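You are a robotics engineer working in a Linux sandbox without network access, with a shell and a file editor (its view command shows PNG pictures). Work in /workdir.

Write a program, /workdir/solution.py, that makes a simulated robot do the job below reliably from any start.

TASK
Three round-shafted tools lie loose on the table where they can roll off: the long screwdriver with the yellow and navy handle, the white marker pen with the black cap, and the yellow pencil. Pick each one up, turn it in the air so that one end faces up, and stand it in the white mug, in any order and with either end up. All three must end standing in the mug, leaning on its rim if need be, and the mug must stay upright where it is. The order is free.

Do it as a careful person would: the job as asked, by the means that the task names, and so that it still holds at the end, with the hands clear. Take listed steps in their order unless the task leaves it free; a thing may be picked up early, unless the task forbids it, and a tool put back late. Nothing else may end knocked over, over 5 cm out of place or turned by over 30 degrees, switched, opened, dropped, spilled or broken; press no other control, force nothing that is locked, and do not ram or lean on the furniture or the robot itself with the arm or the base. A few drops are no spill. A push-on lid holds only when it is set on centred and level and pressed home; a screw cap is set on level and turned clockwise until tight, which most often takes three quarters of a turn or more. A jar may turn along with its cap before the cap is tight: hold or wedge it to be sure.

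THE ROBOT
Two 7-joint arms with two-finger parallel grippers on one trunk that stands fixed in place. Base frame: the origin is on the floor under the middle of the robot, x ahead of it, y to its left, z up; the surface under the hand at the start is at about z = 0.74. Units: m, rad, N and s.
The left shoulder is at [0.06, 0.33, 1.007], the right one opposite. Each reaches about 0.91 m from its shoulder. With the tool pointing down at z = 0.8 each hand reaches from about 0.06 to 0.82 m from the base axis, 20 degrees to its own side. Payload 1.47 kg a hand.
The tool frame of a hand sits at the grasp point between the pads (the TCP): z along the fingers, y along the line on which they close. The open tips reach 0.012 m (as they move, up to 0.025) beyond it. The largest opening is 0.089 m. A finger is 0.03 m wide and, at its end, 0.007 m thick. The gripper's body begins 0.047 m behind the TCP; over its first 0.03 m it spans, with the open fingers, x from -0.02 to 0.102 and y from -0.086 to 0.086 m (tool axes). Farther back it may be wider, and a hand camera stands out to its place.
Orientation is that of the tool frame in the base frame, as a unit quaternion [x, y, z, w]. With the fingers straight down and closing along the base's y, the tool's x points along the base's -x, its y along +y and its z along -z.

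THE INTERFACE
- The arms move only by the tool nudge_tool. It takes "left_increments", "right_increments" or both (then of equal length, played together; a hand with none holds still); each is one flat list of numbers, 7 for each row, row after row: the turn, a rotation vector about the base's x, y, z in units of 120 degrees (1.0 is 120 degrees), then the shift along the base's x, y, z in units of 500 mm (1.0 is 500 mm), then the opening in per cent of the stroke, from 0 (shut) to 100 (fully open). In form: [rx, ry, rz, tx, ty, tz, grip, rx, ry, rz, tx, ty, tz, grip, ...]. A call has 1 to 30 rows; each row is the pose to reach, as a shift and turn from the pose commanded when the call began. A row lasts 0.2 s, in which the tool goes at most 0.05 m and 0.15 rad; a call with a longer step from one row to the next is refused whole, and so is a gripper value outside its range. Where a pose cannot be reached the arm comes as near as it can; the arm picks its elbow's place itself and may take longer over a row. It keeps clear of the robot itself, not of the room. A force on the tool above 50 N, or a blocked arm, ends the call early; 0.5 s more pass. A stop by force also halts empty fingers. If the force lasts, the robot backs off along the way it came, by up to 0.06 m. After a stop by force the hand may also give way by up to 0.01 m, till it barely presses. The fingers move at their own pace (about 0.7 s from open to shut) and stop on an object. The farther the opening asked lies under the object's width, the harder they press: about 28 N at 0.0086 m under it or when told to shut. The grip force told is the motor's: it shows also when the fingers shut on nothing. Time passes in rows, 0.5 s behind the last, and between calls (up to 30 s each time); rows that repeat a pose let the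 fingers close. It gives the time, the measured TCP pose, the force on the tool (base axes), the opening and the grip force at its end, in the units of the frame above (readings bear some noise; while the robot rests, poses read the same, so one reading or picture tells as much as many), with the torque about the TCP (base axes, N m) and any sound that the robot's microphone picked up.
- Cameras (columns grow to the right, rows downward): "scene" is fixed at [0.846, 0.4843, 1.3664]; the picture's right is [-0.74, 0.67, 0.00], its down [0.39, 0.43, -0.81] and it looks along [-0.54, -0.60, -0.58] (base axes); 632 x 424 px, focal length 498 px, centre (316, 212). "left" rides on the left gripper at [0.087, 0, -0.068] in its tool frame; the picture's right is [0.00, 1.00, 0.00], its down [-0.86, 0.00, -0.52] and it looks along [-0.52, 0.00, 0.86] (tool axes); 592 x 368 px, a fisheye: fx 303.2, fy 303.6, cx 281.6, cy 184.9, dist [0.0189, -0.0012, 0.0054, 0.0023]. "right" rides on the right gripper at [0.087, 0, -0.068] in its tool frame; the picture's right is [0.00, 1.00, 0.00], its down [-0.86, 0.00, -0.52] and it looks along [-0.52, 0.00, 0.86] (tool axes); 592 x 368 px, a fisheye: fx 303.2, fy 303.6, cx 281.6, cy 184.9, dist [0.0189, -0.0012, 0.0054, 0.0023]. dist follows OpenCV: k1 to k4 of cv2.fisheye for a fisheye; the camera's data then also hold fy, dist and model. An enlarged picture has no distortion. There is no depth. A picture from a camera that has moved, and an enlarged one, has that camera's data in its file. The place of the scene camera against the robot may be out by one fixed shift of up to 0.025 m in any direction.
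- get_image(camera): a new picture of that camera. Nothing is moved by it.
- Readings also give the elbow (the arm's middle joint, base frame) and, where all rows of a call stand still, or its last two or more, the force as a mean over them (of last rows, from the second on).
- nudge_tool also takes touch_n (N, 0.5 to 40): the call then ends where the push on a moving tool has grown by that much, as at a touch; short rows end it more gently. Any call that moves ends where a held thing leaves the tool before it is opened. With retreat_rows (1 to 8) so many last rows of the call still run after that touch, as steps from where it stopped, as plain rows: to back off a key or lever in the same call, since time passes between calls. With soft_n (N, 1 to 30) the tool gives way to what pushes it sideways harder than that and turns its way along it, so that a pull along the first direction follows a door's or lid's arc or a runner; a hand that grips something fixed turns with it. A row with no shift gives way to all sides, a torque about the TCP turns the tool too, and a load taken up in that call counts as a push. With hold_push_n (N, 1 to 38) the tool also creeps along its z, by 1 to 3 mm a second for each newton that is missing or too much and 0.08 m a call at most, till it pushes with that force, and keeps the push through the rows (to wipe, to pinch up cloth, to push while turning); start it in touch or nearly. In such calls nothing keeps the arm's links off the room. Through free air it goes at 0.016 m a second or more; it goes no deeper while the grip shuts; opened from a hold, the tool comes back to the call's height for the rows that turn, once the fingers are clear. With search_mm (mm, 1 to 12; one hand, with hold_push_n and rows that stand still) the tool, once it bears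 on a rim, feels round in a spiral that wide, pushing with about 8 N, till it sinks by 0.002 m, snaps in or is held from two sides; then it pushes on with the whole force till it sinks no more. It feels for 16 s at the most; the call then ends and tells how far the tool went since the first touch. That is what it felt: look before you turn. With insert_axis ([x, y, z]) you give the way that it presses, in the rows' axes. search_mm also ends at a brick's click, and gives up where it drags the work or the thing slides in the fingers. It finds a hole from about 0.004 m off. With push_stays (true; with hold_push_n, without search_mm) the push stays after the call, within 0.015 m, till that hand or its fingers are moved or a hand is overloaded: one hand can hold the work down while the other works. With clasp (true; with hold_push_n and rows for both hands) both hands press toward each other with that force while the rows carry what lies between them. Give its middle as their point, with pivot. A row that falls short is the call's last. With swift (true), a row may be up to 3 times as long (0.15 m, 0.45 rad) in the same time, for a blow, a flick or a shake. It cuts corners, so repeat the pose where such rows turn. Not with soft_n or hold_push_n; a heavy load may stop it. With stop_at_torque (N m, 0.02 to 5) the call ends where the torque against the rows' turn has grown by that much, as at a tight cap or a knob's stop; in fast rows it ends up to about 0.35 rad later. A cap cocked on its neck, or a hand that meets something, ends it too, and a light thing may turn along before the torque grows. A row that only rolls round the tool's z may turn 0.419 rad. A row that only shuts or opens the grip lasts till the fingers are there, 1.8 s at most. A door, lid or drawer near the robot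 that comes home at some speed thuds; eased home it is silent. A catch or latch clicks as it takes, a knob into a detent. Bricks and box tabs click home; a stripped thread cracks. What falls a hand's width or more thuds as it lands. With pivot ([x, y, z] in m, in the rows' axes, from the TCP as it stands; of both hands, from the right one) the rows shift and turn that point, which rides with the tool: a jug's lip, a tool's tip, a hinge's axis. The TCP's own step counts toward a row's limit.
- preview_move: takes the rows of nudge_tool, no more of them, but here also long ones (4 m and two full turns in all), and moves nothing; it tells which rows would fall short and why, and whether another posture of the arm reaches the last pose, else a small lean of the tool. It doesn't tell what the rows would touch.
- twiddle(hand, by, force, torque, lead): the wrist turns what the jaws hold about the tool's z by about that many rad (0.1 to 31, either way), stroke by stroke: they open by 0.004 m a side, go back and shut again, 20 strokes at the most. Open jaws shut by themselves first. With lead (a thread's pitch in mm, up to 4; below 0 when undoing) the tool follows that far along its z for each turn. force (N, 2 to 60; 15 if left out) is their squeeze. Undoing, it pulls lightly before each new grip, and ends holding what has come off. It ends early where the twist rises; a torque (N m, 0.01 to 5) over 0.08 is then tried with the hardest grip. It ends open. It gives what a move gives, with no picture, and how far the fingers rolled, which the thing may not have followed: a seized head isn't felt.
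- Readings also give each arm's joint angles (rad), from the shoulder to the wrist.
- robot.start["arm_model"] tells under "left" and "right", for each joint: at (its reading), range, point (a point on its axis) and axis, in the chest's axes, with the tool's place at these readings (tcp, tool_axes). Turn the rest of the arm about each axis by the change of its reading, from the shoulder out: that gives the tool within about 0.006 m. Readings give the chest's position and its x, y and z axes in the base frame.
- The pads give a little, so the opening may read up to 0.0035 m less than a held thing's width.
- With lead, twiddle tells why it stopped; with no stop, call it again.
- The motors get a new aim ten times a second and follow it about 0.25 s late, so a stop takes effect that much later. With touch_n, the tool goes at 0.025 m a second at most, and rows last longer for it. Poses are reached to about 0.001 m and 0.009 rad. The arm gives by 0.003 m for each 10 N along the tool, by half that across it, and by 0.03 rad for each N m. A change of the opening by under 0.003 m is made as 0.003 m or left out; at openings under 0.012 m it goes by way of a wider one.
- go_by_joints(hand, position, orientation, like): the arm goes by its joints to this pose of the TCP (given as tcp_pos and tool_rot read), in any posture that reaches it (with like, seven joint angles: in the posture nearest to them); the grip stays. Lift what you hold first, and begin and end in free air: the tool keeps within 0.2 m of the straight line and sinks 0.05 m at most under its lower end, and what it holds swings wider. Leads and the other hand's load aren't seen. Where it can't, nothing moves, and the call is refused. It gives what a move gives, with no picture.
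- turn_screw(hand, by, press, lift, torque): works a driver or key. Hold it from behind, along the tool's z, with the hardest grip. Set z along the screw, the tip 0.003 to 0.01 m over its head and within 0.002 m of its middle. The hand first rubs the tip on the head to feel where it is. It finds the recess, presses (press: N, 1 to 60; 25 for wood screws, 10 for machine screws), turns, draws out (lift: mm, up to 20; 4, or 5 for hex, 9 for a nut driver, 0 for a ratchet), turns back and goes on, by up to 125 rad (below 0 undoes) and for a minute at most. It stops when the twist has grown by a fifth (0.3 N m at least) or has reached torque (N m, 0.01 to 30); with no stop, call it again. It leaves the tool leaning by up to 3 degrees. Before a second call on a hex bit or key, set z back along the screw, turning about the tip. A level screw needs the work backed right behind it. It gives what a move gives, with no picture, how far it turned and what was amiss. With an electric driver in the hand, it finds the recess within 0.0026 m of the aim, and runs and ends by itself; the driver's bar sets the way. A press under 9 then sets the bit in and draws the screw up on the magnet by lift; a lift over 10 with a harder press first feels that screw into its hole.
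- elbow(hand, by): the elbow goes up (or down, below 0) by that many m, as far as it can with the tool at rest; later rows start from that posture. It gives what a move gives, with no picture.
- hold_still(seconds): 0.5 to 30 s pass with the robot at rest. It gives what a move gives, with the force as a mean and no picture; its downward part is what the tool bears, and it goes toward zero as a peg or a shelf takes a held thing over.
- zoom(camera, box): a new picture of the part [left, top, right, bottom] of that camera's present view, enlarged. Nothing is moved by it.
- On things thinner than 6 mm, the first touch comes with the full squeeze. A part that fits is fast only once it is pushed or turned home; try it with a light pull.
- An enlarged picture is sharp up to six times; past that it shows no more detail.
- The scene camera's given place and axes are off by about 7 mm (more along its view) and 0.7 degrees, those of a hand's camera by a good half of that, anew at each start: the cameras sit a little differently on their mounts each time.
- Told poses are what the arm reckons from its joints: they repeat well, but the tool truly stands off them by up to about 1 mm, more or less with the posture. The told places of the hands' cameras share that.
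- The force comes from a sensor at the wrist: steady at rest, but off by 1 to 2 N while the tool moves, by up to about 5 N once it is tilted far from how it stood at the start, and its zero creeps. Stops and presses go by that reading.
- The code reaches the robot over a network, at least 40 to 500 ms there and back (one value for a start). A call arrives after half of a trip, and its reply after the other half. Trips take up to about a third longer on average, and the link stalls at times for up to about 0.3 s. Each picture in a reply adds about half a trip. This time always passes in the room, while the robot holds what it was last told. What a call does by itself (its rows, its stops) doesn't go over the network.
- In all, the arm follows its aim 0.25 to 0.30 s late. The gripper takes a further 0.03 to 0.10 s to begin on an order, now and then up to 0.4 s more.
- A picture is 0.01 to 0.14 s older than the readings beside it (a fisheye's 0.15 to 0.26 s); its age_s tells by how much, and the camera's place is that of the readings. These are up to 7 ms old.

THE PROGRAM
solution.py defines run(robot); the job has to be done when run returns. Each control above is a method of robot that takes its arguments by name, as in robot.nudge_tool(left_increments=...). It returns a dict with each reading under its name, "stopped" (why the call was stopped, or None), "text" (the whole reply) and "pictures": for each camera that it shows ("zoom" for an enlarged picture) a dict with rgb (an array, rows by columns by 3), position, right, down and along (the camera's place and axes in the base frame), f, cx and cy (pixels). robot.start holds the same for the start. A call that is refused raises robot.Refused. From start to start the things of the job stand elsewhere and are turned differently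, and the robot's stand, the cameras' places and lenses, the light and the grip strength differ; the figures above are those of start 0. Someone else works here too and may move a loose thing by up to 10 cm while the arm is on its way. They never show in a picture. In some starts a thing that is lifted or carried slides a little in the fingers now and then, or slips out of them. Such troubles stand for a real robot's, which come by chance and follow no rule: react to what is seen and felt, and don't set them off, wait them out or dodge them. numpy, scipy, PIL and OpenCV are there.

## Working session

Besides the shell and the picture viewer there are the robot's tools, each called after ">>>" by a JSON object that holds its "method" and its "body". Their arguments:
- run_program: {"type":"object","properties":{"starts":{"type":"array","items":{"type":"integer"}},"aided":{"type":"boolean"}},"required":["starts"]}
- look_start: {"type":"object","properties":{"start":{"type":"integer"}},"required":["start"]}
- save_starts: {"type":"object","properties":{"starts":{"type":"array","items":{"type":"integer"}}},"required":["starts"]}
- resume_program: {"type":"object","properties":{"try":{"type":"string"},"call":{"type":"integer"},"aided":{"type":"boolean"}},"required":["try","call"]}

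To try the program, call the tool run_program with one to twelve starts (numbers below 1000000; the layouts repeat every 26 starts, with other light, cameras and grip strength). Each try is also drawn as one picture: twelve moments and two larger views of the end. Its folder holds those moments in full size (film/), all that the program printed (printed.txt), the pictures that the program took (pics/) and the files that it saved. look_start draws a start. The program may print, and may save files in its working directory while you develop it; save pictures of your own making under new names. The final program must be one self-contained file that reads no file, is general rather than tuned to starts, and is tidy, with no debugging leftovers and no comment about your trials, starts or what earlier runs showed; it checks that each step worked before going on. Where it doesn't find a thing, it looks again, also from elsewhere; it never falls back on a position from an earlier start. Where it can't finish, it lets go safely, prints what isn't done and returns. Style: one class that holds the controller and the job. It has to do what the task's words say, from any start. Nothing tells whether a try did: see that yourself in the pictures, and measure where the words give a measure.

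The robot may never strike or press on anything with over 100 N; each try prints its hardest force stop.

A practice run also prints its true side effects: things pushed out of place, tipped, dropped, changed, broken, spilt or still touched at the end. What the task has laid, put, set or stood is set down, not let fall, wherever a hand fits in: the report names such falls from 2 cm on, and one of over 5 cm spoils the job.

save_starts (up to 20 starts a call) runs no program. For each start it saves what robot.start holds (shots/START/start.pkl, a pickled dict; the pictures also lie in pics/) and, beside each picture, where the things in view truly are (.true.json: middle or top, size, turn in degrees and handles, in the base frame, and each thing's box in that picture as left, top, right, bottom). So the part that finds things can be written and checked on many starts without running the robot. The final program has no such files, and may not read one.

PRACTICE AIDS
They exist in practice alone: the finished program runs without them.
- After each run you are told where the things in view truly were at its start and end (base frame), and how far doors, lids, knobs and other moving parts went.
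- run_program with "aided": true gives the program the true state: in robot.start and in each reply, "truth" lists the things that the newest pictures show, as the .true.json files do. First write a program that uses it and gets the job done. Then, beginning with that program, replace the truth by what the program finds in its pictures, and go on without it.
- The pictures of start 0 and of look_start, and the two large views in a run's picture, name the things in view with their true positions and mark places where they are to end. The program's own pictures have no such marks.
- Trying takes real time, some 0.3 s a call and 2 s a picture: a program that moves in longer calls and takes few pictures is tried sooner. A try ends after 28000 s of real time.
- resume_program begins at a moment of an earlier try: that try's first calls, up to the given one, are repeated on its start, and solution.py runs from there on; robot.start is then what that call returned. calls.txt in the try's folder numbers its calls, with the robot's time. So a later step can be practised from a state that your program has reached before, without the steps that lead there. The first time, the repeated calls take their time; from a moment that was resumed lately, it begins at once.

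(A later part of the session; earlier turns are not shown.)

```bash
cd /workdir; ls; ls runs | tail -30; python3 dev/sm.py '014*' | cut -c1-260
```

```text
build.sh
core.py
dev
pics
runs
shots
solution.py
src
start0
008_start0
009_start1
009_start18
009_start6
010_start10
010_start2
010_start3
010_start4
010_start5
010_start7
010_start8
010_start9
011_start9
012_start9
013_start0
013_start11
013_start12
013_start13
013_start14
013_start15
013_start16
013_start9
014_start43
014_start45
014_start46
014_start47
014_start48
014_start49
014_start50
014_start51
014_43 l:J3 1.0 J5 0.7 J4 0.9 J6 -1.43 J7 1.3 r:J3 0.8 J5 1.3 J4 1.7 J6 -1.28 J7 0.9 short=0 gbj=0 picks=SSMPP ins=-0.0/6 path=-0.2 slide=s-0/+0.08
014_45 l:J3 1.1 J5 0.5 J4 1.1 J6 -1.34 J7 1.2 r:J3 1.3 J5 1.4 J4 1.6 J6 -1.18 J7 0.8 short=0 gbj=1 picks=SSMpP ins=-0.0/6 path=-0.3
014_46 l:J3 0.9 J5 0.3 J4 1.1 J6 -1.62 J7 1.1 r:J3 1.6 J5 1.1 J4 1.7 J6 -1.07 J7 1.9 short=0 gbj=0 picks=SSMpP ins=-0.0/6 path=-0.7
014_47 l:J3 0.9 J5 0.8 J4 1.1 J6 -1.23 J7 1.3 r:J3 1.4 J5 1.6 J4 1.5 J6 -0.71 J7 1.2 short=0 gbj=0 picks=SSMpP ins=-0.0/6 path=-0.2 slide=s+6/+0.17,m+1/+0.15
014_48 l:J3 0.7 J5 0.3 J4 1.1 J6 -1.54 J7 1.3 r:J3 1.3 J5 1.5 J4 1.7 J6 -1.36 J7 1.9 short=0 gbj=0 picks=SSMpP ins=-0.0/6 path=-0.7 slide=s+2/+0.06,m+1/+0.08
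014_49 l:J3 1.3 J5 0.8 J4 0.8 J6 -1.50 J7 1.3 r:J3 1.5 J5 1.4 J4 1.4 J6 -1.14 J7 1.6 short=0 gbj=0 picks=SSMMpP ins=-0.1/6 path=-0.4 !!! follow the marker pen slipped out of the fingers score 0.540577324
014_50 l:J3 1.2 J5 0.6 J4 0.9 J6 -1.39 J7 1.1 r:J3 1.4 J5 1.6 J4 1.4 J6 -0.92 J7 0.9 short=0 gbj=0 picks=SSMPP ins=-0.0/6 path=-0.7 slide=m-1/+0.06
014_51 l:J3 0.8 J5 0.4 J4 1.1 J6 -1.41 J7 1.3 r:J3 1.2 J5 1.2 J4 1.6 J6 -1.38 J7 1.7 short=0 gbj=0 picks=SSMpP ins=-0.0/6 path=-0.5
```

```bash
cd /workdir; cat src/a_head.py src/b_move.py
```

```text
"""Stands a screwdriver, a marker pen and a pencil in a mug.

Both hand cameras survey the bench and are calibrated on its cloth. The arm nearer the mug picks
each tool up by its upper part, turns it upright and sets it on the mug's floor, while the other
hand's camera measures the tool in the fingers, the mug and what stands in it. A tool that can't
be taken like that where it lies is first laid on a free spot. Units are m, rad and N.
"""
from collections import namedtuple
from functools import partial
from itertools import combinations, product
from types import SimpleNamespace

import cv2
import numpy as np
from scipy.optimize import least_squares
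from scipy.spatial.transform import Rotation

UP = np.array([0.0, 0.0, 1.0])
SIDE = {"left": 1, "right": -1}
OTHER = {"left": "right", "right": "left"}

# Colour maps that are made of every picture.
YELLOW, HANDLE, WHITE, DARK, PINK, STEEL, LIGHT, WARMTH = range(8)

# A tool is a row of cylinders, measured from its foot: the end that goes into the mug.
Part = namedtuple("Part", "start end radius colour")
# balance: centre of mass; grip, lean: station and hand pitch for standing it up;
# seat: its place at the mug's wall, as an angle from the side opposite the hand;
# proof: the likeness from which it counts as seen in the mug.
Tool = namedtuple("Tool", "name parts balance grip lean seat proof")
# Where a tool is: its foot and the unit vector along it.
Place = namedtuple("Place", "foot axis")
# How a tool sits in the fingers: the station that crosses the hand's z axis, the angle from the
# hand's x axis back towards the wrist, and how far beyond the TCP that crossing lies.
Hold = namedtuple("Hold", "station angle depth")

# The screwdriver goes in first, as it needs the most room, and handle down, lest it tip the mug.
TOOLS = (
    Tool("screwdriver", (Part(0.002, 0.01, 0.0125, HANDLE), Part(0.01, 0.082, 0.015, HANDLE),
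                         Part(0.082, 0.111, 0.0115, HANDLE), Part(0.111, 0.128, 0.003, None),
                         Part(0.128, 0.264, 0.003, STEEL)), 0.078, 0.140, 0.28, 0.0, 0.25),
    Tool("marker pen", (Part(0, 0.008, 0.0075, DARK), Part(0.008, 0.0875, 0.009, WHITE),
                        Part(0.0875, 0.134, 0.0085, DARK)), 0.070, 0.116, 0.35, 2.3, 0.22),
    Tool("pencil", (Part(0, 0.014, 0.0025, None), Part(0.014, 0.149, 0.0038, YELLOW),
                    Part(0.149, 0.162, 0.0038, None), Part(0.162, 0.172, 0.0035, PINK)),
         0.088, 0.148, 0.06, -2.1, 0.35),
)
MUG_HEIGHT, MUG_FLOOR, MUG_OUTER, MUG_INNER = 0.095, 0.007, 0.039, 0.035

# The hand: full opening, and how far its finger tips reach beyond the TCP at some openings.
STROKE = 0.089
TIP_REACH = ((0.0, 0.008, 0.022, 0.040, 0.062, 0.089), (0.0243, 0.025, 0.025, 0.0243, 0.0205, 0.012))
# Its camera's place, and balls that wrap it, as rows of (centre, radius), in tool axes.
CAMERA = np.array([0.087, 0.0, -0.068])
HAND_BALLS = np.array([[0, 0, -0.01, 0.05], [0, 0.03, -0.06, 0.055], [0, -0.03, -0.06, 0.055],
                       [0, 0, -0.13, 0.065], [0, 0, -0.21, 0.055], [*CAMERA, 0.025]])
# The arm: place of the wrist joint behind the TCP and off its axis, and its reach from the shoulder.
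WRIST_BACK, WRIST_ASIDE, ARM_REACH = 0.247, 0.076, 0.64
LINK_RADIUS = 0.06
EASY_JOINTS = [-0.35, 0.15, 0.0, 1.66, 0.0, 1.35, 0.0]

# The part of the bench that is mapped, the maps' cell sizes and the heights that they tell apart.
BENCH_LOW, BENCH_HIGH = np.array([0.2, -0.75]), np.array([1.05, 0.6])
FINE, COARSE = 0.0016, 0.004
LEVELS = (0.0, 0.012, 0.024, 0.036, 0.05, 0.065, 0.09, 0.13, 0.18, 0.25)
# Flat things on the bench are taken to be no higher than this.
CLUTTER = 0.065

# The left hand's poses for the first scan, as (x, y, tilt about x, tilt about y, yaw).
SURVEY = ((0.45, 0.22, -0.67, 0.0, -1.57), (0.68, 0.2, 0.0, -0.54, -0.2), (0.5, 0.2, 0.0, 0.0, -0.2))
# How high the hand waits over a grasp, and a tool's foot over the mug's floor.
HOVER, ENTRY = 0.09, 0.11
# How far round the mug the camera goes for a first, a second and a third look.
SWINGS = (0.0, 0.3, -0.2)
# The most steps that are spent on one tool.
MAX_STEPS = 10


def unit(vector):
    return vector / (np.linalg.norm(vector, axis=-1, keepdims=True) + 1e-12)


def ramp(value, low, high):
    return np.clip((value - low) / (high - low), 0, 1)


def wrap(angle):
    return (angle + np.pi) % (2 * np.pi) - np.pi


def bearing(vector):
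    return np.arctan2(vector[..., 1], vector[..., 0])


def direction(yaw, pitch=0.0):
    yaw, pitch = np.broadcast_arrays(yaw, pitch)
    return np.stack([np.cos(yaw) * np.cos(pitch), np.sin(yaw) * np.cos(pitch), np.sin(pitch)], -1)


def along(place, stations):
    """The points at these stations of one place or of a batch of places."""
    return place.foot[..., None, :] + np.asarray(stations)[:, None] * place.axis[..., None, :]


def length_of(tool):
    return tool.parts[-1].end


def middle_of(tool, place):
    return place.foot + place.axis * length_of(tool) / 2


def radius_at(tool, stations, margin=0.0):
    """The tool's largest radius within the margin of each station."""
    stations = np.asarray(stations)
    return np.max([part.radius * ((stations >= part.start - margin) & (stations <= part.end + margin))
                   for part in tool.parts], axis=0)


def beads(tool, spacing=0.008):
    """Stations and radii of a chain of balls that stands for the tool."""
    stations = np.linspace(0, length_of(tool), int(length_of(tool) / spacing) + 1)
    return stations, radius_at(tool, stations, spacing / 2)


def hand_boxes(opening):
    """Lower and upper corners, in tool axes, of the boxes that make up a hand; fingers first."""
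    tip, half = np.interp(opening, *TIP_REACH), opening / 2
    boxes = []
    for thickness, start, end in ((0.008, 0.0, 0.025), (0.015, 0.025, 0.048), (0.036, 0.048, 0.1)):
        for low, high in ((half, half + thickness), (-half - thickness, -half)):
            boxes.append(((-0.015, low, tip - end), (0.015, high, tip - start)))
    boxes.append(((-0.02, -half, -0.08), (0.02, half, -0.047)))
    boxes.append(((0.02, -0.025, -0.11), (0.102, 0.025, -0.047)))
    boxes.append(((-0.04, -0.062, -0.17), (0.04, 0.062, -0.075)))
    boxes.append(((-0.05, -0.05, -0.29), (0.05, 0.05, -0.17)))
    return np.array(boxes)


def box_points(boxes):
    """The corners and the middles of the edges and faces of these boxes."""
    shares = np.array(list(product((0, 0.5, 1), repeat=3)))
    return boxes[:, :1] + shares * (boxes[:, 1:] - boxes[:, :1])


def bench_grid(cell, height):
    xs, ys = (np.arange(low, high, cell) for low, high in zip(BENCH_LOW, BENCH_HIGH))
    return np.stack(np.broadcast_arrays(xs[:, None], ys, height), -1).astype(np.float32)


def read_map(chart, points):
    """A coarse bench map's values under these points; beyond its border, the border's."""
    cells = np.clip(np.rint((points[..., :2] - BENCH_LOW) / COARSE), 0, np.array(chart.shape) - 1)
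    return chart[cells[..., 0].astype(int), cells[..., 1].astype(int)]


def project(view, points):
    """Pixels of base-frame points in a fisheye view."""
    x, y, z = np.moveaxis((points - view.position).astype(np.float32) @ view.axes.astype(np.float32), -1, 0)
    off_axis = np.sqrt(x * x + y * y) + 1e-9
    angle = np.arctan2(off_axis, z)
    k1, k2, k3, k4 = view.dist
    square = angle * angle
    scale = angle * (1 + square * (k1 + square * (k2 + square * (k3 + square * k4)))) / off_axis
    return np.stack([view.cx + view.fx * x * scale, view.cy + view.fy * y * scale], -1).astype(np.float32)


def sample(view, image, points, outside=np.nan):
    """An image's values at a two-dimensional array of base-frame points."""
    pixels = project(view, points)
    values = cv2.remap(image, pixels, None, cv2.INTER_LINEAR, borderMode=cv2.BORDER_REPLICATE)
    values[((pixels < 0) | (pixels > np.array(image.shape[1::-1]) - 1)).any(-1)] = outside
    return values


def probes_of(tool):
    """Pairs of points that straddle the outlines of a tool's coloured parts.

    Columns: station and offset of the inner point, the same of the outer point, offset towards
    the camera, which way a free end faces, colour and weight.
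    """
    rows = []
    for index, part in enumerate(tool.parts):
        if part.colour is None:
            continue
        size = np.clip(part.end - part.start, 0.02, 0.09)
        stations = np.linspace(part.start, part.end, 2 * int(size / 0.012) + 3)[1::2]
        steps = ((0.0013, 0.0017), (min(0.004, 0.8 * part.radius), 0.005))
        for station, sign, (inward, outward) in product(stations, (1, -1), steps):
            rows.append((station, sign * (part.radius - inward), station, sign * (part.radius + outward),
                         0, 0, part.colour, size / len(stations) / 4))
        for end, sign in ((part.start, -1), (part.end, 1)):
            beside = tool.parts[index + sign] if 0 <= index + sign < len(tool.parts) else Part(0, 0, 0, None)
            if beside.colour != part.colour and beside.radius < 2 * part.radius:
                facing = sign * (beside.radius < part.radius / 2)
                for step, turn in product((0.0018, 0.005), (-0.55, 0.55)):
                    offset, towards = part.radius * np.sin(turn), part.radius * np.cos(turn)
                    rows.append((end - sign * step, offset, end + sign * step, offset, towards,
                                 facing, part.colour, 0.0025 + 0.5 * part.radius))
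    rows = np.array(rows)
    rows[:, 7] /= rows[:, 7].sum()
    return rows


def shortfall(have, want, scale):
    """A cost that grows with the square of what is missing."""
    return (np.maximum(want - have, 0) / scale) ** 2


def gap_between(points, sizes, balls):
    """The least distance of each row of points, as balls of these sizes, from rows of (centre, radius)."""
    squares = (points ** 2).sum(-1)[..., None] - 2 * points @ balls[:, :3].T + (balls[:, :3] ** 2).sum(-1)
    return ((np.sqrt(abs(squares)) - balls[:, 3]).min(-1) - sizes).min(-1)


def turn_of(poses):
    """The hand's axes for poses of the form (x, y, z, tilt about x, tilt about y, yaw).

    The hand points down at that yaw and is then tilted. Straight lines between such poses
    never wind the wrist past its stops.
    """
    poses = np.asarray(poses)
    ahead = direction(poses[..., 5])
    level = np.stack(np.broadcast_arrays(ahead, np.cross(ahead, UP), -UP), -1)
    return Rotation.from_rotvec(poses[..., 3:] * [1, 1, 0]).as_matrix() @ level


def carried(poses, hold):
    """The place of a tool that sits like this in a hand at these poses."""
    turn = turn_of(poses)
    station, angle, depth = (np.asarray(value)[..., None] for value in hold)
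    axis = np.cos(angle) * turn[..., 0] - np.sin(angle) * turn[..., 2]
    return Place(poses[..., :3] + depth * turn[..., 2] - station * axis, axis)


def raised(poses, height):
    return poses + np.multiply.outer(height, [0, 0, 1, 0, 0, 0])


def shifted(poses, offset):
    return poses + np.concatenate([offset, np.zeros_like(offset)], -1)


def arm_of(start, hand):
    """An arm's model in the base frame."""
    model = {key: np.array(value) for key, value in start["arm_model"][hand].items()
             if key in ("at", "range", "point", "axis", "tcp", "tool_axes")}
    chest, axes = np.array(start["chest position"]), np.array(start["chest axes"])
    return SimpleNamespace(at=model["at"], low=model["range"][:, 0], high=model["range"][:, 1],
                           points=chest + model["point"] @ axes, axes=unit(model["axis"] @ axes),
                           tcp=chest + model["tcp"] @ axes, turn=(model["tool_axes"] @ axes).T)


def forward_kinematics(arm, joints):
    """The TCP, the hand's axes, and the joints' points and axes, for rows of joint angles."""
    steps = Rotation.from_rotvec(((joints - arm.at)[..., None] * arm.axes).reshape(-1, 3)).as_matrix()
    turn, shift = np.tile(np.eye(3), (len(joints), 1, 1)), np.zeros((len(joints), 3))
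    points, axes = [], []
    for point, axis, step in zip(arm.points, arm.axes, steps.reshape(-1, 7, 3, 3).swapaxes(0, 1)):
        points.append(turn @ point + shift)
        axes.append(turn @ axis)
        turn = turn @ step
        shift = points[-1] - turn @ point
    return turn @ arm.tcp + shift, turn @ arm.turn, np.stack(points, 1), np.stack(axes, 1)


def rehearse(arm, joints, paths):
    """Follows paths of poses with the least motion of the joints, as the arm itself does.

    Returns, for each path and pose, the joint angles, the joints' points and the miss.
    """
    joints, track = np.tile(joints, (len(paths), 1)), []
    for poses in paths.swapaxes(0, 1):
        wanted = turn_of(poses)
        for _ in range(3):
            tcp, turn, points, axes = forward_kinematics(arm, joints)
            twist = Rotation.from_matrix(wanted @ turn.swapaxes(1, 2)).as_rotvec()
            error = np.hstack([poses[:, :3] - tcp, 0.3 * twist])
            effects = np.dstack([np.cross(axes, tcp[:, None] - points), 0.3 * axes])
            shares = np.linalg.solve(effects.swapaxes(1, 2) @ effects + 1e-4 * np.eye(6), error[..., None])
            joints = np.clip(joints + np.clip((effects @ shares)[..., 0], -0.3, 0.3), arm.low, arm.high)
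        track.append((joints, points, np.linalg.norm(error, axis=-1)))
    return (np.stack(column, 1) for column in zip(*track))


class ToolStander:
    """The controller and the job. A step that fails raises RuntimeError and is tried anew."""

    def __init__(self, robot):
        self.robot = robot
        self.reading = robot.start
        self.random = np.random.default_rng(0)
        self.arms = {hand: arm_of(robot.start, hand) for hand in SIDE}
        self.shoulder = {hand: arm.points[1] for hand, arm in self.arms.items()}
        self.grip = dict.fromkeys(SIDE, STROKE)
        self.held = dict.fromkeys(SIDE)
        self.tint = {}
        self.mount = dict.fromkeys(SIDE, np.zeros((2, 3)))
        self.probes = {tool.name: probes_of(tool) for tool in TOOLS}
        self.table = 0.74
        self.heights = np.full(bench_grid(COARSE, 0).shape[:2], LEVELS[-1])
        self.mug = None
        self.lying = {}
        self.last_seen = {}
        self.standing = {}
        self.snags = []
        self.steps = dict.fromkeys(TOOLS, 0)

    # ---- The arms ----

    def call(self, control, **arguments):
        try:
            reply = getattr(self.robot, control)(**arguments)
        except self.robot.Refused as refusal:
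            raise RuntimeError(f"{control} was refused ({refusal})") from refusal
        self.reading = {**self.reading, **reply}
        return reply

    def attempt(self, step, *arguments):
        """Runs a step and tells whether it worked."""
        try:
            step(*arguments)
        except RuntimeError as trouble:
            print(f"A step failed: {trouble}.")
            return False
        return True

    def measured(self, hand):
        return (np.array(self.reading[hand + "_tcp_pos"]),
                Rotation.from_quat(self.reading[hand + "_tool_rot"]).as_matrix())

    def opening(self, hand):
        return self.reading[hand + "_gripper_width"]

    def joints(self, hand):
        return np.array(self.reading[hand + "_joint angles"])

    def outward(self, hand, points):
        """The bearing of these points from a hand's shoulder."""
        return bearing(points[..., :3] - self.shoulder[hand])

    def pose_of(self, hand, tcp, turn, twist=0.0):
        """Poses for turn_of, with the yaw counted within half a turn of outward plus the twist."""
        swing = np.cross(-UP, turn[..., 2])
        tilt = unit(swing) * np.arctan2(np.linalg.norm(swing, axis=-1), -turn[..., 2, 2])[..., None]
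        middle = self.outward(hand, tcp) + twist
        yaw = middle + wrap(bearing(Rotation.from_rotvec(-tilt).apply(turn[..., 0].copy())) - middle)
        return np.concatenate([tcp, tilt[..., :2], yaw[..., None]], -1)

    def pose(self, hand):
        twist = 0.3 * SIDE[hand] * self.joints(hand)[6]
        return self.pose_of(hand, *self.measured(hand), twist)

    def pose_holding(self, hand, place, hold, approach):
        """The poses in which a hand that comes along the approach has this hold on a tool there."""
        station, angle, depth = (np.asarray(value)[..., None] for value in hold)
        side = unit(np.cross(approach, place.axis))
        forward = np.cross(place.axis, side)
        x = np.cos(angle) * place.axis + np.sin(angle) * forward
        z = np.cos(angle) * forward - np.sin(angle) * place.axis
        tcp = place.foot + station * place.axis - depth * z
        return self.pose_of(hand, tcp, np.stack(np.broadcast_arrays(x, side, z), -1))

    def follow(self, hand, path, **options):
        """Plays these poses as rows; tells whether the hand got to the last one."""
        for start in range(0, len(path), 30):
            poses = np.array(path[start:start + 30])
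            tcp, turn = self.measured(hand)
            rows = np.column_stack([Rotation.from_matrix(turn_of(poses) @ turn.T).as_rotvec() / np.radians(120),
                                    (poses[:, :3] - tcp) / 0.5,
                                    np.full(len(poses), min(100, 100 * self.grip[hand] / STROKE))])
            reply = self.call("nudge_tool", **{hand + "_increments": rows.ravel().tolist()}, **options)
            self.check_hold(hand)
            tcp, turn = self.measured(hand)
            askew = Rotation.from_matrix(turn_of(poses[-1]) @ turn.T).magnitude()
            if reply["stopped"] or np.linalg.norm(poses[-1, :3] - tcp) > 0.006 or askew > 0.04:
                return False
        return True

    def line(self, start, goal, step):
        """Rows from one pose to another, at most this far apart."""
        span = max(np.linalg.norm(goal[:3] - start[:3]), np.linalg.norm(goal[3:] - start[3:]) / 3)
        return list(np.linspace(start, goal, int(span / step) + 2)[1:])

    def move(self, hand, goal, step=0.015):
        if not self.follow(hand, self.line(self.pose(hand), goal, step) + [goal]):
            raise RuntimeError(f"the {hand} hand did not get where it was sent")

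    def feel(self, hand, goal, step):
        """Creeps towards a pose until something is touched; returns how far short of it that was."""
        self.follow(hand, self.line(self.pose(hand), goal, step), touch_n=3.0)
        return np.linalg.norm(self.pose(hand)[:3] - goal[:3])

    def set_grip(self, hand, opening, rise=0.0):
        self.grip[hand] = opening
        if opening > 0:
            self.held[hand] = None
        self.follow(hand, [raised(self.pose(hand), rise)] * 3)

    def check_hold(self, hand):
        """Raises if the tool that the hand carried has left its fingers."""
        if self.held[hand] and self.opening(hand) < 0.003:
            (tool, hold), self.held[hand] = self.held[hand], None
            self.last_seen[tool] = along(carried(self.pose(hand), hold), [tool.balance])[0]
            raise RuntimeError(f"the {tool.name} slipped out of the fingers")

    # ---- Room to move ----

    def wrist(self, hand, poses):
        """Where the wrist joint is, about, in these poses."""
        pointing = turn_of(poses)[..., 2]
        behind = poses[..., :3] - WRIST_BACK * pointing
        across = np.cross(UP, behind - self.shoulder[hand])
        return behind - WRIST_ASIDE * unit(np.cross(pointing, across))

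    def strain(self, hand, poses):
        """A cost that is 0 for poses well within the arm's reach and over 1 for those beyond it."""
        arm = self.wrist(hand, poses) - self.shoulder[hand]
        return (shortfall(ARM_REACH, np.linalg.norm(arm, axis=-1) + 0.006, 0.006)
                + shortfall(np.hypot(arm[..., 0], arm[..., 1]), 0.22, 0.04)
                + shortfall(2.45, abs(poses[..., 5] - self.outward(hand, poses)), 0.2))

    def from_mug(self, points):
        """How far these points are from the mug's axis."""
        if self.mug is None:
            return np.full(points.shape[:-1], np.inf)
        return np.linalg.norm(points[..., :2] - self.mug[:2], axis=-1)

    def mug_balls(self):
        """Rows of (centre, radius) for balls that outline the mug's top and the tools that stand in it."""
        if self.mug is None:
            return np.empty((0, 4))
        ring = direction(np.linspace(0, 2 * np.pi, 24, endpoint=False)) * (MUG_OUTER - 0.003)
        balls = [np.column_stack([self.mug + ring + (MUG_HEIGHT - 0.003) * UP, np.full(len(ring), 0.003)])]
        for tool, place in self.standing.items():
            stations, sizes = beads(tool)
            balls.append(np.column_stack([along(place, stations), sizes])[stations > 0.07])
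        return np.vstack(balls)

    def arm_balls(self, hand):
        """The same for a hand as it stands now, with its forearm and what it holds."""
        tcp, turn = self.measured(hand)
        elbow, wrist = forward_kinematics(self.arms[hand], self.joints(hand)[None])[2][0, [3, 5]]
        balls = [np.column_stack([tcp + HAND_BALLS[:, :3] @ turn.T, HAND_BALLS[:, 3]]),
                 np.column_stack([np.linspace(elbow, wrist, 5), np.full(5, LINK_RADIUS)])]
        if self.held[hand]:
            tool, hold = self.held[hand]
            stations, sizes = beads(tool, 0.03)
            balls.append(np.column_stack([along(carried(self.pose(hand), hold), stations), sizes]))
        return np.vstack(balls)

    def hand_gap(self, hand, poses, opening, balls):
        """The least distance of hand and wrist from these balls."""
        local = ((balls[:, :3] - poses[:, None, :3]) @ turn_of(poses)).astype(np.float32)
        x, y, z = local[..., 0].copy(), abs(local[..., 1]), local[..., 2].copy()
        squares = np.inf
        for low, high in hand_boxes(opening).astype(np.float32):
            if high[1] > 0:
                squares = np.minimum(squares, sum((v - v.clip(a, b)) ** 2 for v, a, b in zip((x, y, z), low, high)))
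        return np.minimum((np.sqrt(squares) - balls[:, 3]).min(-1),
                          gap_between(self.wrist(hand, poses)[:, None], LINK_RADIUS, balls))

    def height_over(self, points, chart):
        """The least height of each row of points over the mug and the things in a height map."""
        heights = np.where(self.from_mug(points) < MUG_OUTER, MUG_HEIGHT, read_map(chart, points))
        return (points[..., 2] - self.table - heights).min(-1)

    def headroom(self, hand, poses, opening, chart):
        """The least height of hand and wrist over the things in a height map."""
        outline = box_points(hand_boxes(opening)).reshape(-1, 3)
        points = poses[:, None, :3] + outline @ turn_of(poses).transpose(0, 2, 1)
        return self.height_over(np.hstack([points, self.wrist(hand, poses)[:, None] - 0.045 * UP]), chart)

    def room(self, hand, poses):
        """The least distance of a hand, with what it carries, from anything in these poses."""
        chart = np.minimum(self.heights, CLUTTER)
        balls = np.vstack([self.mug_balls(), self.arm_balls(OTHER[hand])])
        rooms = [self.headroom(hand, poses, self.opening(hand), chart),
                 self.hand_gap(hand, poses, self.opening(hand), balls)]
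        if self.held[hand]:
            tool, hold = self.held[hand]
            stations, sizes = beads(tool)
            points = along(carried(poses, hold), stations)
            rooms += [gap_between(points, sizes, balls), self.height_over(points - sizes[:, None] * UP, chart)]
        return np.min(rooms, axis=0)

    def plan_path(self, hand, goal):
        """The poses of a way to the goal, bowed as little as keeps it clear and the arm's posture easy."""
        arm, start = self.arms[hand], self.pose(hand)
        share = np.linspace(0, 1, 41)
        straight = start + share[:, None] * (goal - start)
        bow = np.sin(np.pi / 2 * ramp(np.minimum(share, 1 - share), 0, 0.35))[:, None]
        first, last = np.minimum(self.room(hand, np.array([start, goal])) - 0.002, 0.025)
        middle = min(0.025, max(first, last) + 0.1 * np.linalg.norm(goal[:3] - start[:3]))
        wanted = np.interp(share, [0, 0.1, 0.3, 0.7, 0.9, 1], [first, first, middle, middle, last, last])
        balls = np.vstack([self.mug_balls(), self.arm_balls(OTHER[hand])])
        scale = np.array([0.12, 0.12, 0.15, 0.5, 0.5, 0.6])

        def merit(bulges):
            paths = straight + bow * bulges[:, None]
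            joints, points, miss = rehearse(arm, self.joints(hand), paths)
            room = self.room(hand, paths.reshape(-1, 6)).reshape(len(paths), -1)
            forearm = np.linspace(points[:, ::2, 3], points[:, ::2, 5], 4, axis=1).reshape(len(paths), -1, 3)
            play = np.minimum(joints - arm.low, arm.high - joints).min(-1)
            return -(shortfall(room, wanted, 0.005).max(-1) + shortfall(0.003, miss[:, 1:].max(-1), 0.002)
                     + shortfall(gap_between(forearm, LINK_RADIUS, balls), 0.02, 0.01)
                     + shortfall(play[:, 10:].min(-1), 0.3, 0.15)
                     + shortfall(0.8, abs(joints[:, :, 4]).max(-1), 1.2) + shortfall(0.6, abs(joints[:, -1, 2]), 1.2)
                     + 0.4 * ((bulges / scale) ** 2).sum(-1))

        bulge = np.zeros(6)
        if merit(bulge[None])[0] < -0.5:
            seeds = np.vstack([self.scatter(bulge, scale, 50) + [0, 0, 0.08, 0, 0, 0],
                               raised(bulge, np.linspace(0, 0.24, 9))])
            bulge, _ = self.optimise(merit, seeds, scale / 4, rounds=4, brood=30)
        return straight + bow * bulge

    def fly(self, hand, goal):
        """Goes through free air to a pose, starting and ending gently; tells whether it got there."""
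        path = self.plan_path(hand, goal)
        strides = np.diff(path, axis=0)
        strides = np.maximum(np.linalg.norm(strides[:, :3], axis=1), np.linalg.norm(strides[:, 3:], axis=1) / 3)
        gone = np.r_[0, np.cumsum(strides + 1e-9)]
        count = int(1.6 * gone[-1] / (0.03 if self.held[hand] else 0.04)) + 2
        marks = gone[-1] * (1 - np.cos(np.linspace(0, np.pi, count)[1:])) / 2
        rows = list(np.column_stack([np.interp(marks, gone, column) for column in path.T]))
        arrived = self.follow(hand, rows + [goal])
        if self.reading["stopped"]:
            raise RuntimeError(f"the {hand} arm was stopped ({self.reading['stopped']})")
        return arrived

    def travel(self, hand, goal):
        """Flies to a pose, by way of the parking place if the arm's posture keeps it from getting there."""
        if not self.fly(hand, goal):
            self.park(hand)
            if not self.fly(hand, goal):
                raise RuntimeError(f"the {hand} hand did not get where it was sent")

    def park(self, hand):
        """Takes a hand to its own side, out of the other's way, and unwinds a twisted arm there."""
        yaw = 0.35 * SIDE[hand]
        goal = np.r_[(self.shoulder[hand] + 0.52 * direction(yaw))[:2], self.table + 0.3, 0, 0, yaw]
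        if not self.held[hand]:
            self.grip[hand] = STROKE
        for _ in range(3):
            if np.linalg.norm(self.pose(hand) - goal) > 0.05:
                self.fly(hand, goal)
        miss = self.pose(hand) - goal
        if np.linalg.norm(miss) < 0.05 and abs(self.joints(hand)[[2, 4]]).max() < 1.3:
            return
        if np.linalg.norm(miss[:3]) > 0.15:
            raise RuntimeError(f"the {hand} hand can't get out of the way")
        self.call("go_by_joints", hand=hand, position=goal[:3].tolist(), like=EASY_JOINTS,
                  orientation=Rotation.from_matrix(turn_of(goal)).as_quat().tolist())
        self.check_hold(hand)
```

```bash
cd /workdir; cat src/c_see.py
```

```text
    # ---- Pictures ----

    def raw_view(self, hand, picture):
        """A picture as logarithms of its colours against the cloth's, with the camera as told."""
        colours = np.log(cv2.GaussianBlur(picture["rgb"].astype(np.float32), (0, 0), 0.6) + 4)
        smooth = cv2.GaussianBlur(colours, (0, 0), 1.5)
        lit = smooth[smooth[..., 1] > np.log(45)]
        blueness = lit[:, 2] - lit[:, 0]
        if hand not in self.tint:
            tint = np.percentile(blueness, 85)
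            for _ in range(3):
                tint = np.median(blueness[abs(blueness - tint) < 0.08])
            self.tint[hand] = tint
        cloth = np.median(lit[np.argsort(abs(blueness - self.tint[hand]))[:len(lit) // 6]], axis=0)
        red, green, blue = np.moveaxis(smooth - cloth, -1, 0)
        bare = (abs(red - blue) < 0.13) & (abs(green - (red + blue) / 2) < 0.08) & (abs(green + 0.2) < 0.7)
        bare &= cv2.morphologyEx(green, cv2.MORPH_GRADIENT, np.ones((3, 3))) < 0.16
        bare = cv2.morphologyEx(bare.astype(np.uint8), cv2.MORPH_OPEN, np.ones((5, 5)))
        _, labels, stats, _ = cv2.connectedComponentsWithStats(bare)
        bare = bare * (stats[labels, cv2.CC_STAT_AREA] > 1500)
        tcp, turn = self.measured(hand)
        return SimpleNamespace(
            hand=hand, tcp=tcp, turn=turn, opening=self.opening(hand), colours=colours - cloth,
            bare=bare.astype(np.float32), position=np.array(picture["position"]),
            axes=np.array([picture[name] for name in ("right", "down", "along")]).T,
            fx=picture["f"], fy=picture["fy"], cx=picture["cx"], cy=picture["cy"],
            dist=[float(k) for k in picture["dist"]])

    def develop(self, view):
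        """Corrects a raw view's camera and adds colour maps, blank where the fingers hide the scene."""
        shift, twist = self.mount[view.hand]
        view.position = view.position + view.turn @ shift
        view.axes = Rotation.from_rotvec(view.turn @ twist).as_matrix() @ view.axes
        red, green, blue = np.moveaxis(view.colours, -1, 0)
        warm = red - blue
        orange = ramp(warm, 0.9, 1.6) * ramp(red - green, 0.15, 0.23) * ramp(red, -1.2, -0.8)
        navy = ramp(cv2.blur((red + blue) / 2 - green, (3, 3)), 0.03, 0.08) * ramp(green, -0.15, -0.4)
        handle = np.maximum(orange, navy * cv2.dilate(orange, np.ones((21, 21))))
        levels = np.clip(np.dstack([green, warm, warm]) * 50 + 150, 0, 255).astype(np.uint8)
        thin = cv2.absdiff(levels, cv2.medianBlur(levels, 25)).sum(-1) / 50
        view.maps = np.dstack([
            ramp(warm, 0.35, 0.9) * ramp(red, -0.7, -0.2),
            cv2.morphologyEx(handle, cv2.MORPH_CLOSE, np.ones((7, 7))),
            ramp(green, -0.1, 0.5) * ramp(warm, 0.6, 0.35),
            ramp(green, -0.15, -1.1),
            ramp(red - green, 0.2, 0.4) * ramp(green - blue, 0.6, 0.3) * ramp(red, -0.5, -0.1),
            ramp(thin, 0.1, 0.6),
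            green,
            warm]).astype(np.float32)
        fingers = np.zeros(warm.shape, np.uint8)
        for pixels in project(view, view.tcp + box_points(hand_boxes(view.opening)[:6]) @ view.turn.T):
            cv2.fillConvexPoly(fingers, cv2.convexHull(pixels.astype(np.int32)), 1)
        view.maps[cv2.dilate(fingers, np.ones((11, 11))) > 0] = np.nan
        return view

    def cloth_matches(self, views):
        """Rows of (view, view, point, point): where two views put the same patch of the cloth."""
        grid, half, slack = bench_grid(FINE, self.table), 22, 15
        textures, usable = [], []
        for view in views:
            mask = sample(view, view.bare, grid, 0)
            mask *= np.linalg.norm(grid - view.position, axis=-1) < 1.7 * (view.position[2] - self.table)
            grey = sample(view, view.colours.mean(-1), grid, 0) * mask
            sharp, soft = (cv2.GaussianBlur(grey, (0, 0), blur) / (cv2.GaussianBlur(mask, (0, 0), blur) + 1e-6)
                           for blur in (1.2, 5))
            textures.append(np.clip((sharp - soft) * mask, -0.03, 0.03))
            usable.append(cv2.blur(mask, (2 * half + 1,) * 2) > 0.88)
        wide = half + slack
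        cells = list(product(*(range(wide, size - wide, half) for size in grid.shape[:2])))
        matches = []
        for (first, second), (row, column) in product(combinations(range(len(views)), 2), cells):
            if not (usable[first][row, column] and usable[second][row, column]):
                continue
            patch = textures[first][row - half:row + half + 1, column - half:column + half + 1]
            area = textures[second][row - wide:row + wide + 1, column - wide:column + wide + 1]
            fit = cv2.matchTemplate(area, patch, cv2.TM_CCOEFF_NORMED)
            i, j = np.unravel_index(fit.argmax(), fit.shape)
            if fit[i, j] > 0.45 and 0 < min(i, j) and max(i, j) < 2 * slack:
                peak = [(a - c) / (2 * (a - 2 * b + c) - 1e-9)
                        for a, b, c in (fit[i - 1:i + 2, j], fit[i, j - 1:j + 2])]
                shift = FINE * np.array([i - slack + peak[0], j - slack + peak[1], 0])
                matches.append((first, second, grid[row, column], grid[row, column] + shift))
        return matches

    def calibrate(self, views):
        """Fits the cameras' mounts and the table's height so that raw views agree on the cloth."""
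        matches = self.cloth_matches(views)
        if len(matches) < 20:
            return
        first, second, first_points, second_points = (np.array(column) for column in zip(*matches))
        positions, turns = np.array([v.position for v in views]), np.array([v.turn for v in views])
        cameras = np.array([list(SIDE).index(view.hand) for view in views])
        spread = np.array(([0.004] * 3 + [0.008] * 3) * 2 + [0.02])

        def landing(errors, index, points):
            shift, twist = np.einsum("nij,nkj->kni", turns[index], errors[:12].reshape(2, 2, 3)[cameras[index]])
            origin, ray = positions[index] + shift, points - positions[index]
            ray = ray + np.cross(twist, ray)
            return (origin + ray * (self.table + errors[12] - origin[:, 2:]) / ray[:, 2:])[:, :2]

        def misfit(errors):
            apart = landing(errors, first, first_points) - landing(errors, second, second_points)
            return np.concatenate([apart.ravel() / 0.001, errors / spread])

        errors = np.zeros(13)
        for loss in ("soft_l1", "cauchy"):
            errors = least_squares(misfit, errors, loss=loss, x_scale=spread).x
        self.mount = dict(zip(SIDE, errors[:12].reshape(2, 2, 3)))
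        self.table += errors[12]

    def map_heights(self, views):
        """Updates the map of how high things may be: whatever is seen against bare cloth is air."""
        fresh = np.full(self.heights.shape, LEVELS[-1])
        for level in LEVELS[-2::-1]:
            grid = bench_grid(COARSE, self.table + level)
            for view in views:
                fresh[sample(view, view.bare, grid, 0) > 0.5] = level
        watchers = sum(np.isfinite(sample(view, view.maps[..., LIGHT], grid)) for view in views)
        self.heights = np.where((watchers > 1) & (self.heights == 0), fresh, np.minimum(self.heights, fresh))

    # ---- Finding things ----

    def optimise(self, merit, seeds, spread, rounds=9, brood=300):
        """The best row of parameters, and its merit, from a random search round the best seeds."""
        pool, spread = np.asarray(seeds, float), np.asarray(spread, float)
        for _ in range(rounds):
            values = np.concatenate([merit(pool[i:i + 1000]) for i in range(0, len(pool), 1000)])
            best = pool[np.argsort(-values)[:20]]
            parents = best[(len(best) * self.random.random(brood) ** 2).astype(int)]
            pool = np.vstack([best, parents + spread * self.random.normal(size=parents.shape)])
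            spread = 0.68 * spread
        return best[0], values.max()

    def scatter(self, middle, spread, count):
        """The middle row of parameters and others spread evenly round it."""
        offsets = self.random.uniform(-1, 1, (count, len(middle))) * spread
        return np.vstack([middle, middle + offsets])

    def behind_mug(self, view, points):
        """Which points inside or over the mug its wall hides from a view."""
        rim = self.mug + MUG_HEIGHT * UP
        share = (rim[2] - points[..., 2:]) / (view.position[2] - points[..., 2:])
        crossing = points + share * (view.position - points) - rim
        return (share[..., 0] > 0) & (np.hypot(crossing[..., 0], crossing[..., 1]) > MUG_INNER)

    def likeness(self, tool, places, views, off_cloth=False, in_mug=False):
        """How well the tool's outline shows at each place, 0 to 1, in the two views that show it best."""
        probes = self.probes[tool.name]
        towards, facing, colour, weight = probes[:, 4:].T
        scores = []
        for view in views:
            sight = view.position - places.foot
            across = unit(np.cross(places.axis, sight))
            near = np.cross(across, places.axis)
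            sight_along = (sight * places.axis).sum(-1)[:, None] - probes[:, 0]
            surface = np.where(facing * sight_along > 0, -towards, towards)[..., None] * near[:, None]
            inner, outer = (along(places, probes[:, k]) + probes[:, k + 1, None] * across[:, None] + surface
                            for k in (0, 2))
            inside = sample(view, view.maps, inner)
            change = inside - sample(view, view.maps, outer)
            contrast = change[:, np.arange(len(probes)), colour.astype(int)]
            if off_cloth:
                pale = ramp(inside[..., LIGHT], -0.6, -0.2) * ramp(abs(inside[..., WARMTH] - 0.4), 0.35, 0.2)
                edge = ramp(abs(change[..., LIGHT]) + 2 * abs(change[..., WARMTH]), 0.1, 0.6)
                contrast = np.where(colour == WHITE, np.maximum(contrast, pale * edge), contrast)
            if in_mug:
                contrast[self.behind_mug(view, inner)] = 0
            scores.append(np.nan_to_num(contrast) @ weight)
        return np.sort(scores, axis=0)[-2:].mean(0)

    def blob_seeds(self, tool, view):
        """Rows of (middle, yaw, pitch) that would explain slim blobs of the tool's colours in a view."""
        grid = bench_grid(FINE, self.table)
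        flat = np.nan_to_num(sample(view, view.maps, grid))
        seeds = []
        for part in tool.parts:
            size = part.end - part.start
            if size < 0.04 or part.colour == STEEL:
                continue
            disc = cv2.getStructuringElement(cv2.MORPH_ELLIPSE, (int(3 * part.radius / FINE) + 5,) * 2)
            slim = cv2.morphologyEx(flat[..., part.colour], cv2.MORPH_TOPHAT, disc) > 0.4
            _, labels, stats, _ = cv2.connectedComponentsWithStats(slim.astype(np.uint8))
            for label in np.flatnonzero(stats[:, cv2.CC_STAT_AREA] * FINE ** 2 > 0.3 * size * part.radius)[1:]:
                points = grid[labels == label].astype(float)
                variances, axes = np.linalg.eigh(np.cov(points[:, :2].T))
                width, extent = np.sqrt(12 * abs(variances))
                if not (0.25 * size < extent < 2.2 * size and width < 4 * part.radius + 0.008):
                    continue
                ray = points.mean(0) - view.position
                for lift, turn, slide in product(np.arange(0, 0.07, 0.008), (0, np.pi), (-0.5, 0, 0.5)):
                    point = view.position + ray * (1 + (lift + part.radius) / ray[2])
                    yaw = bearing(axes[:, 1]) + turn
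                    offset = (length_of(tool) - part.start - part.end) / 2 + slide * (size - extent)
                    seeds.append([*(point + offset * direction(yaw)), yaw, 0])
        return seeds

    def fit_lying(self, tool, views, seeds, spread):
        """The place and likeness of a loose tool, searched round rows of (middle, yaw, pitch)."""
        def places(rows):
            axis = direction(rows[..., 3], rows[..., 4])
            return Place(rows[..., :3] - axis * length_of(tool) / 2, axis)

        row, score = self.optimise(lambda rows: self.likeness(tool, places(rows), views), seeds, spread)
        return places(row), score

    def refit_lying(self, tool, views, place, reach, slide=0.0):
        """The same round a known place, from which it may also have slid lengthwise; keeps its height."""
        middle = np.r_[middle_of(tool, place), bearing(place.axis), np.arcsin(place.axis[2])]
        spread = np.array([reach, reach, 0, 8 * reach, 0])
        seeds = self.scatter(middle, spread, 2000)
        seeds[1000:, :2] += self.random.uniform(-slide, slide, (len(seeds) - 1000, 1)) * place.axis[:2]
        return self.fit_lying(tool, views, seeds, spread / 4)

    def find_lying(self, tool, views):
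        """Where a loose tool lies according to these views, or None."""
        seeds = [seed for view in views for seed in self.blob_seeds(tool, view)]
        if not seeds:
            return None
        place, score = self.fit_lying(tool, views, seeds, [0.004, 0.004, 0.004, 0.04, 0.08])
        resting = self.table + radius_at(tool, tool.balance)
        flat = Place(np.r_[place.foot[:2], resting], direction(bearing(place.axis)))
        flat, flat_score = self.refit_lying(tool, views, flat, 0.006)
        if flat_score > 0.9 * score:
            place, score = flat, flat_score
        return place if score > 0.3 and self.from_mug(along(place, beads(tool)[0])).min() > MUG_INNER else None

    def find_mug(self, views):
        """The middle of the upright mug's foot, found by its bright rim, or None."""
        ring = direction(np.linspace(0, 2 * np.pi, 48, endpoint=False))
        radii = (MUG_OUTER + MUG_INNER) / 2 + np.array([0, -0.0045, 0.0045])
        offsets = (radii[:, None, None] * ring).reshape(-1, 3)

        def merit(rims):
            scores = []
            for view in views:
                light = sample(view, view.maps[..., LIGHT], rims[:, None] + offsets).clip(-0.3, 1.2)
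                rim, inside, outside = np.split(light, 3, 1)
                ridge = np.minimum(rim - inside, rim - outside) + 0.25 * (2 * rim - inside - outside)
                scores.append(np.nan_to_num(np.tanh(ridge / 0.4)).mean(1))
            return np.sort(scores, axis=0)[-2:].mean(0)

        kernel = np.zeros((61, 61), np.float32)
        np.add.at(kernel, tuple(np.rint(30 + offsets[:, :2].T / FINE).astype(int)), 1)
        grid, seeds = bench_grid(FINE, self.table + MUG_HEIGHT), []
        kernel *= np.where(abs(np.hypot(*(np.indices(kernel.shape) - 30)) * FINE - radii[0]) < 0.002, 2, -1)
        for view in views:
            light = np.nan_to_num(sample(view, view.maps[..., LIGHT], grid)).clip(-0.3, 1.2)
            response = cv2.filter2D(np.clip(light - cv2.blur(light, (7, 7)), -0.1, 0.1), -1, kernel)
            seeds.extend(grid.reshape(-1, 3)[np.argpartition(-response.ravel(), 60)[:60]])
        rim, score = self.optimise(merit, seeds, [0.002, 0.002, 0], rounds=6)
        return rim - MUG_HEIGHT * UP if score > 0.2 else None
```

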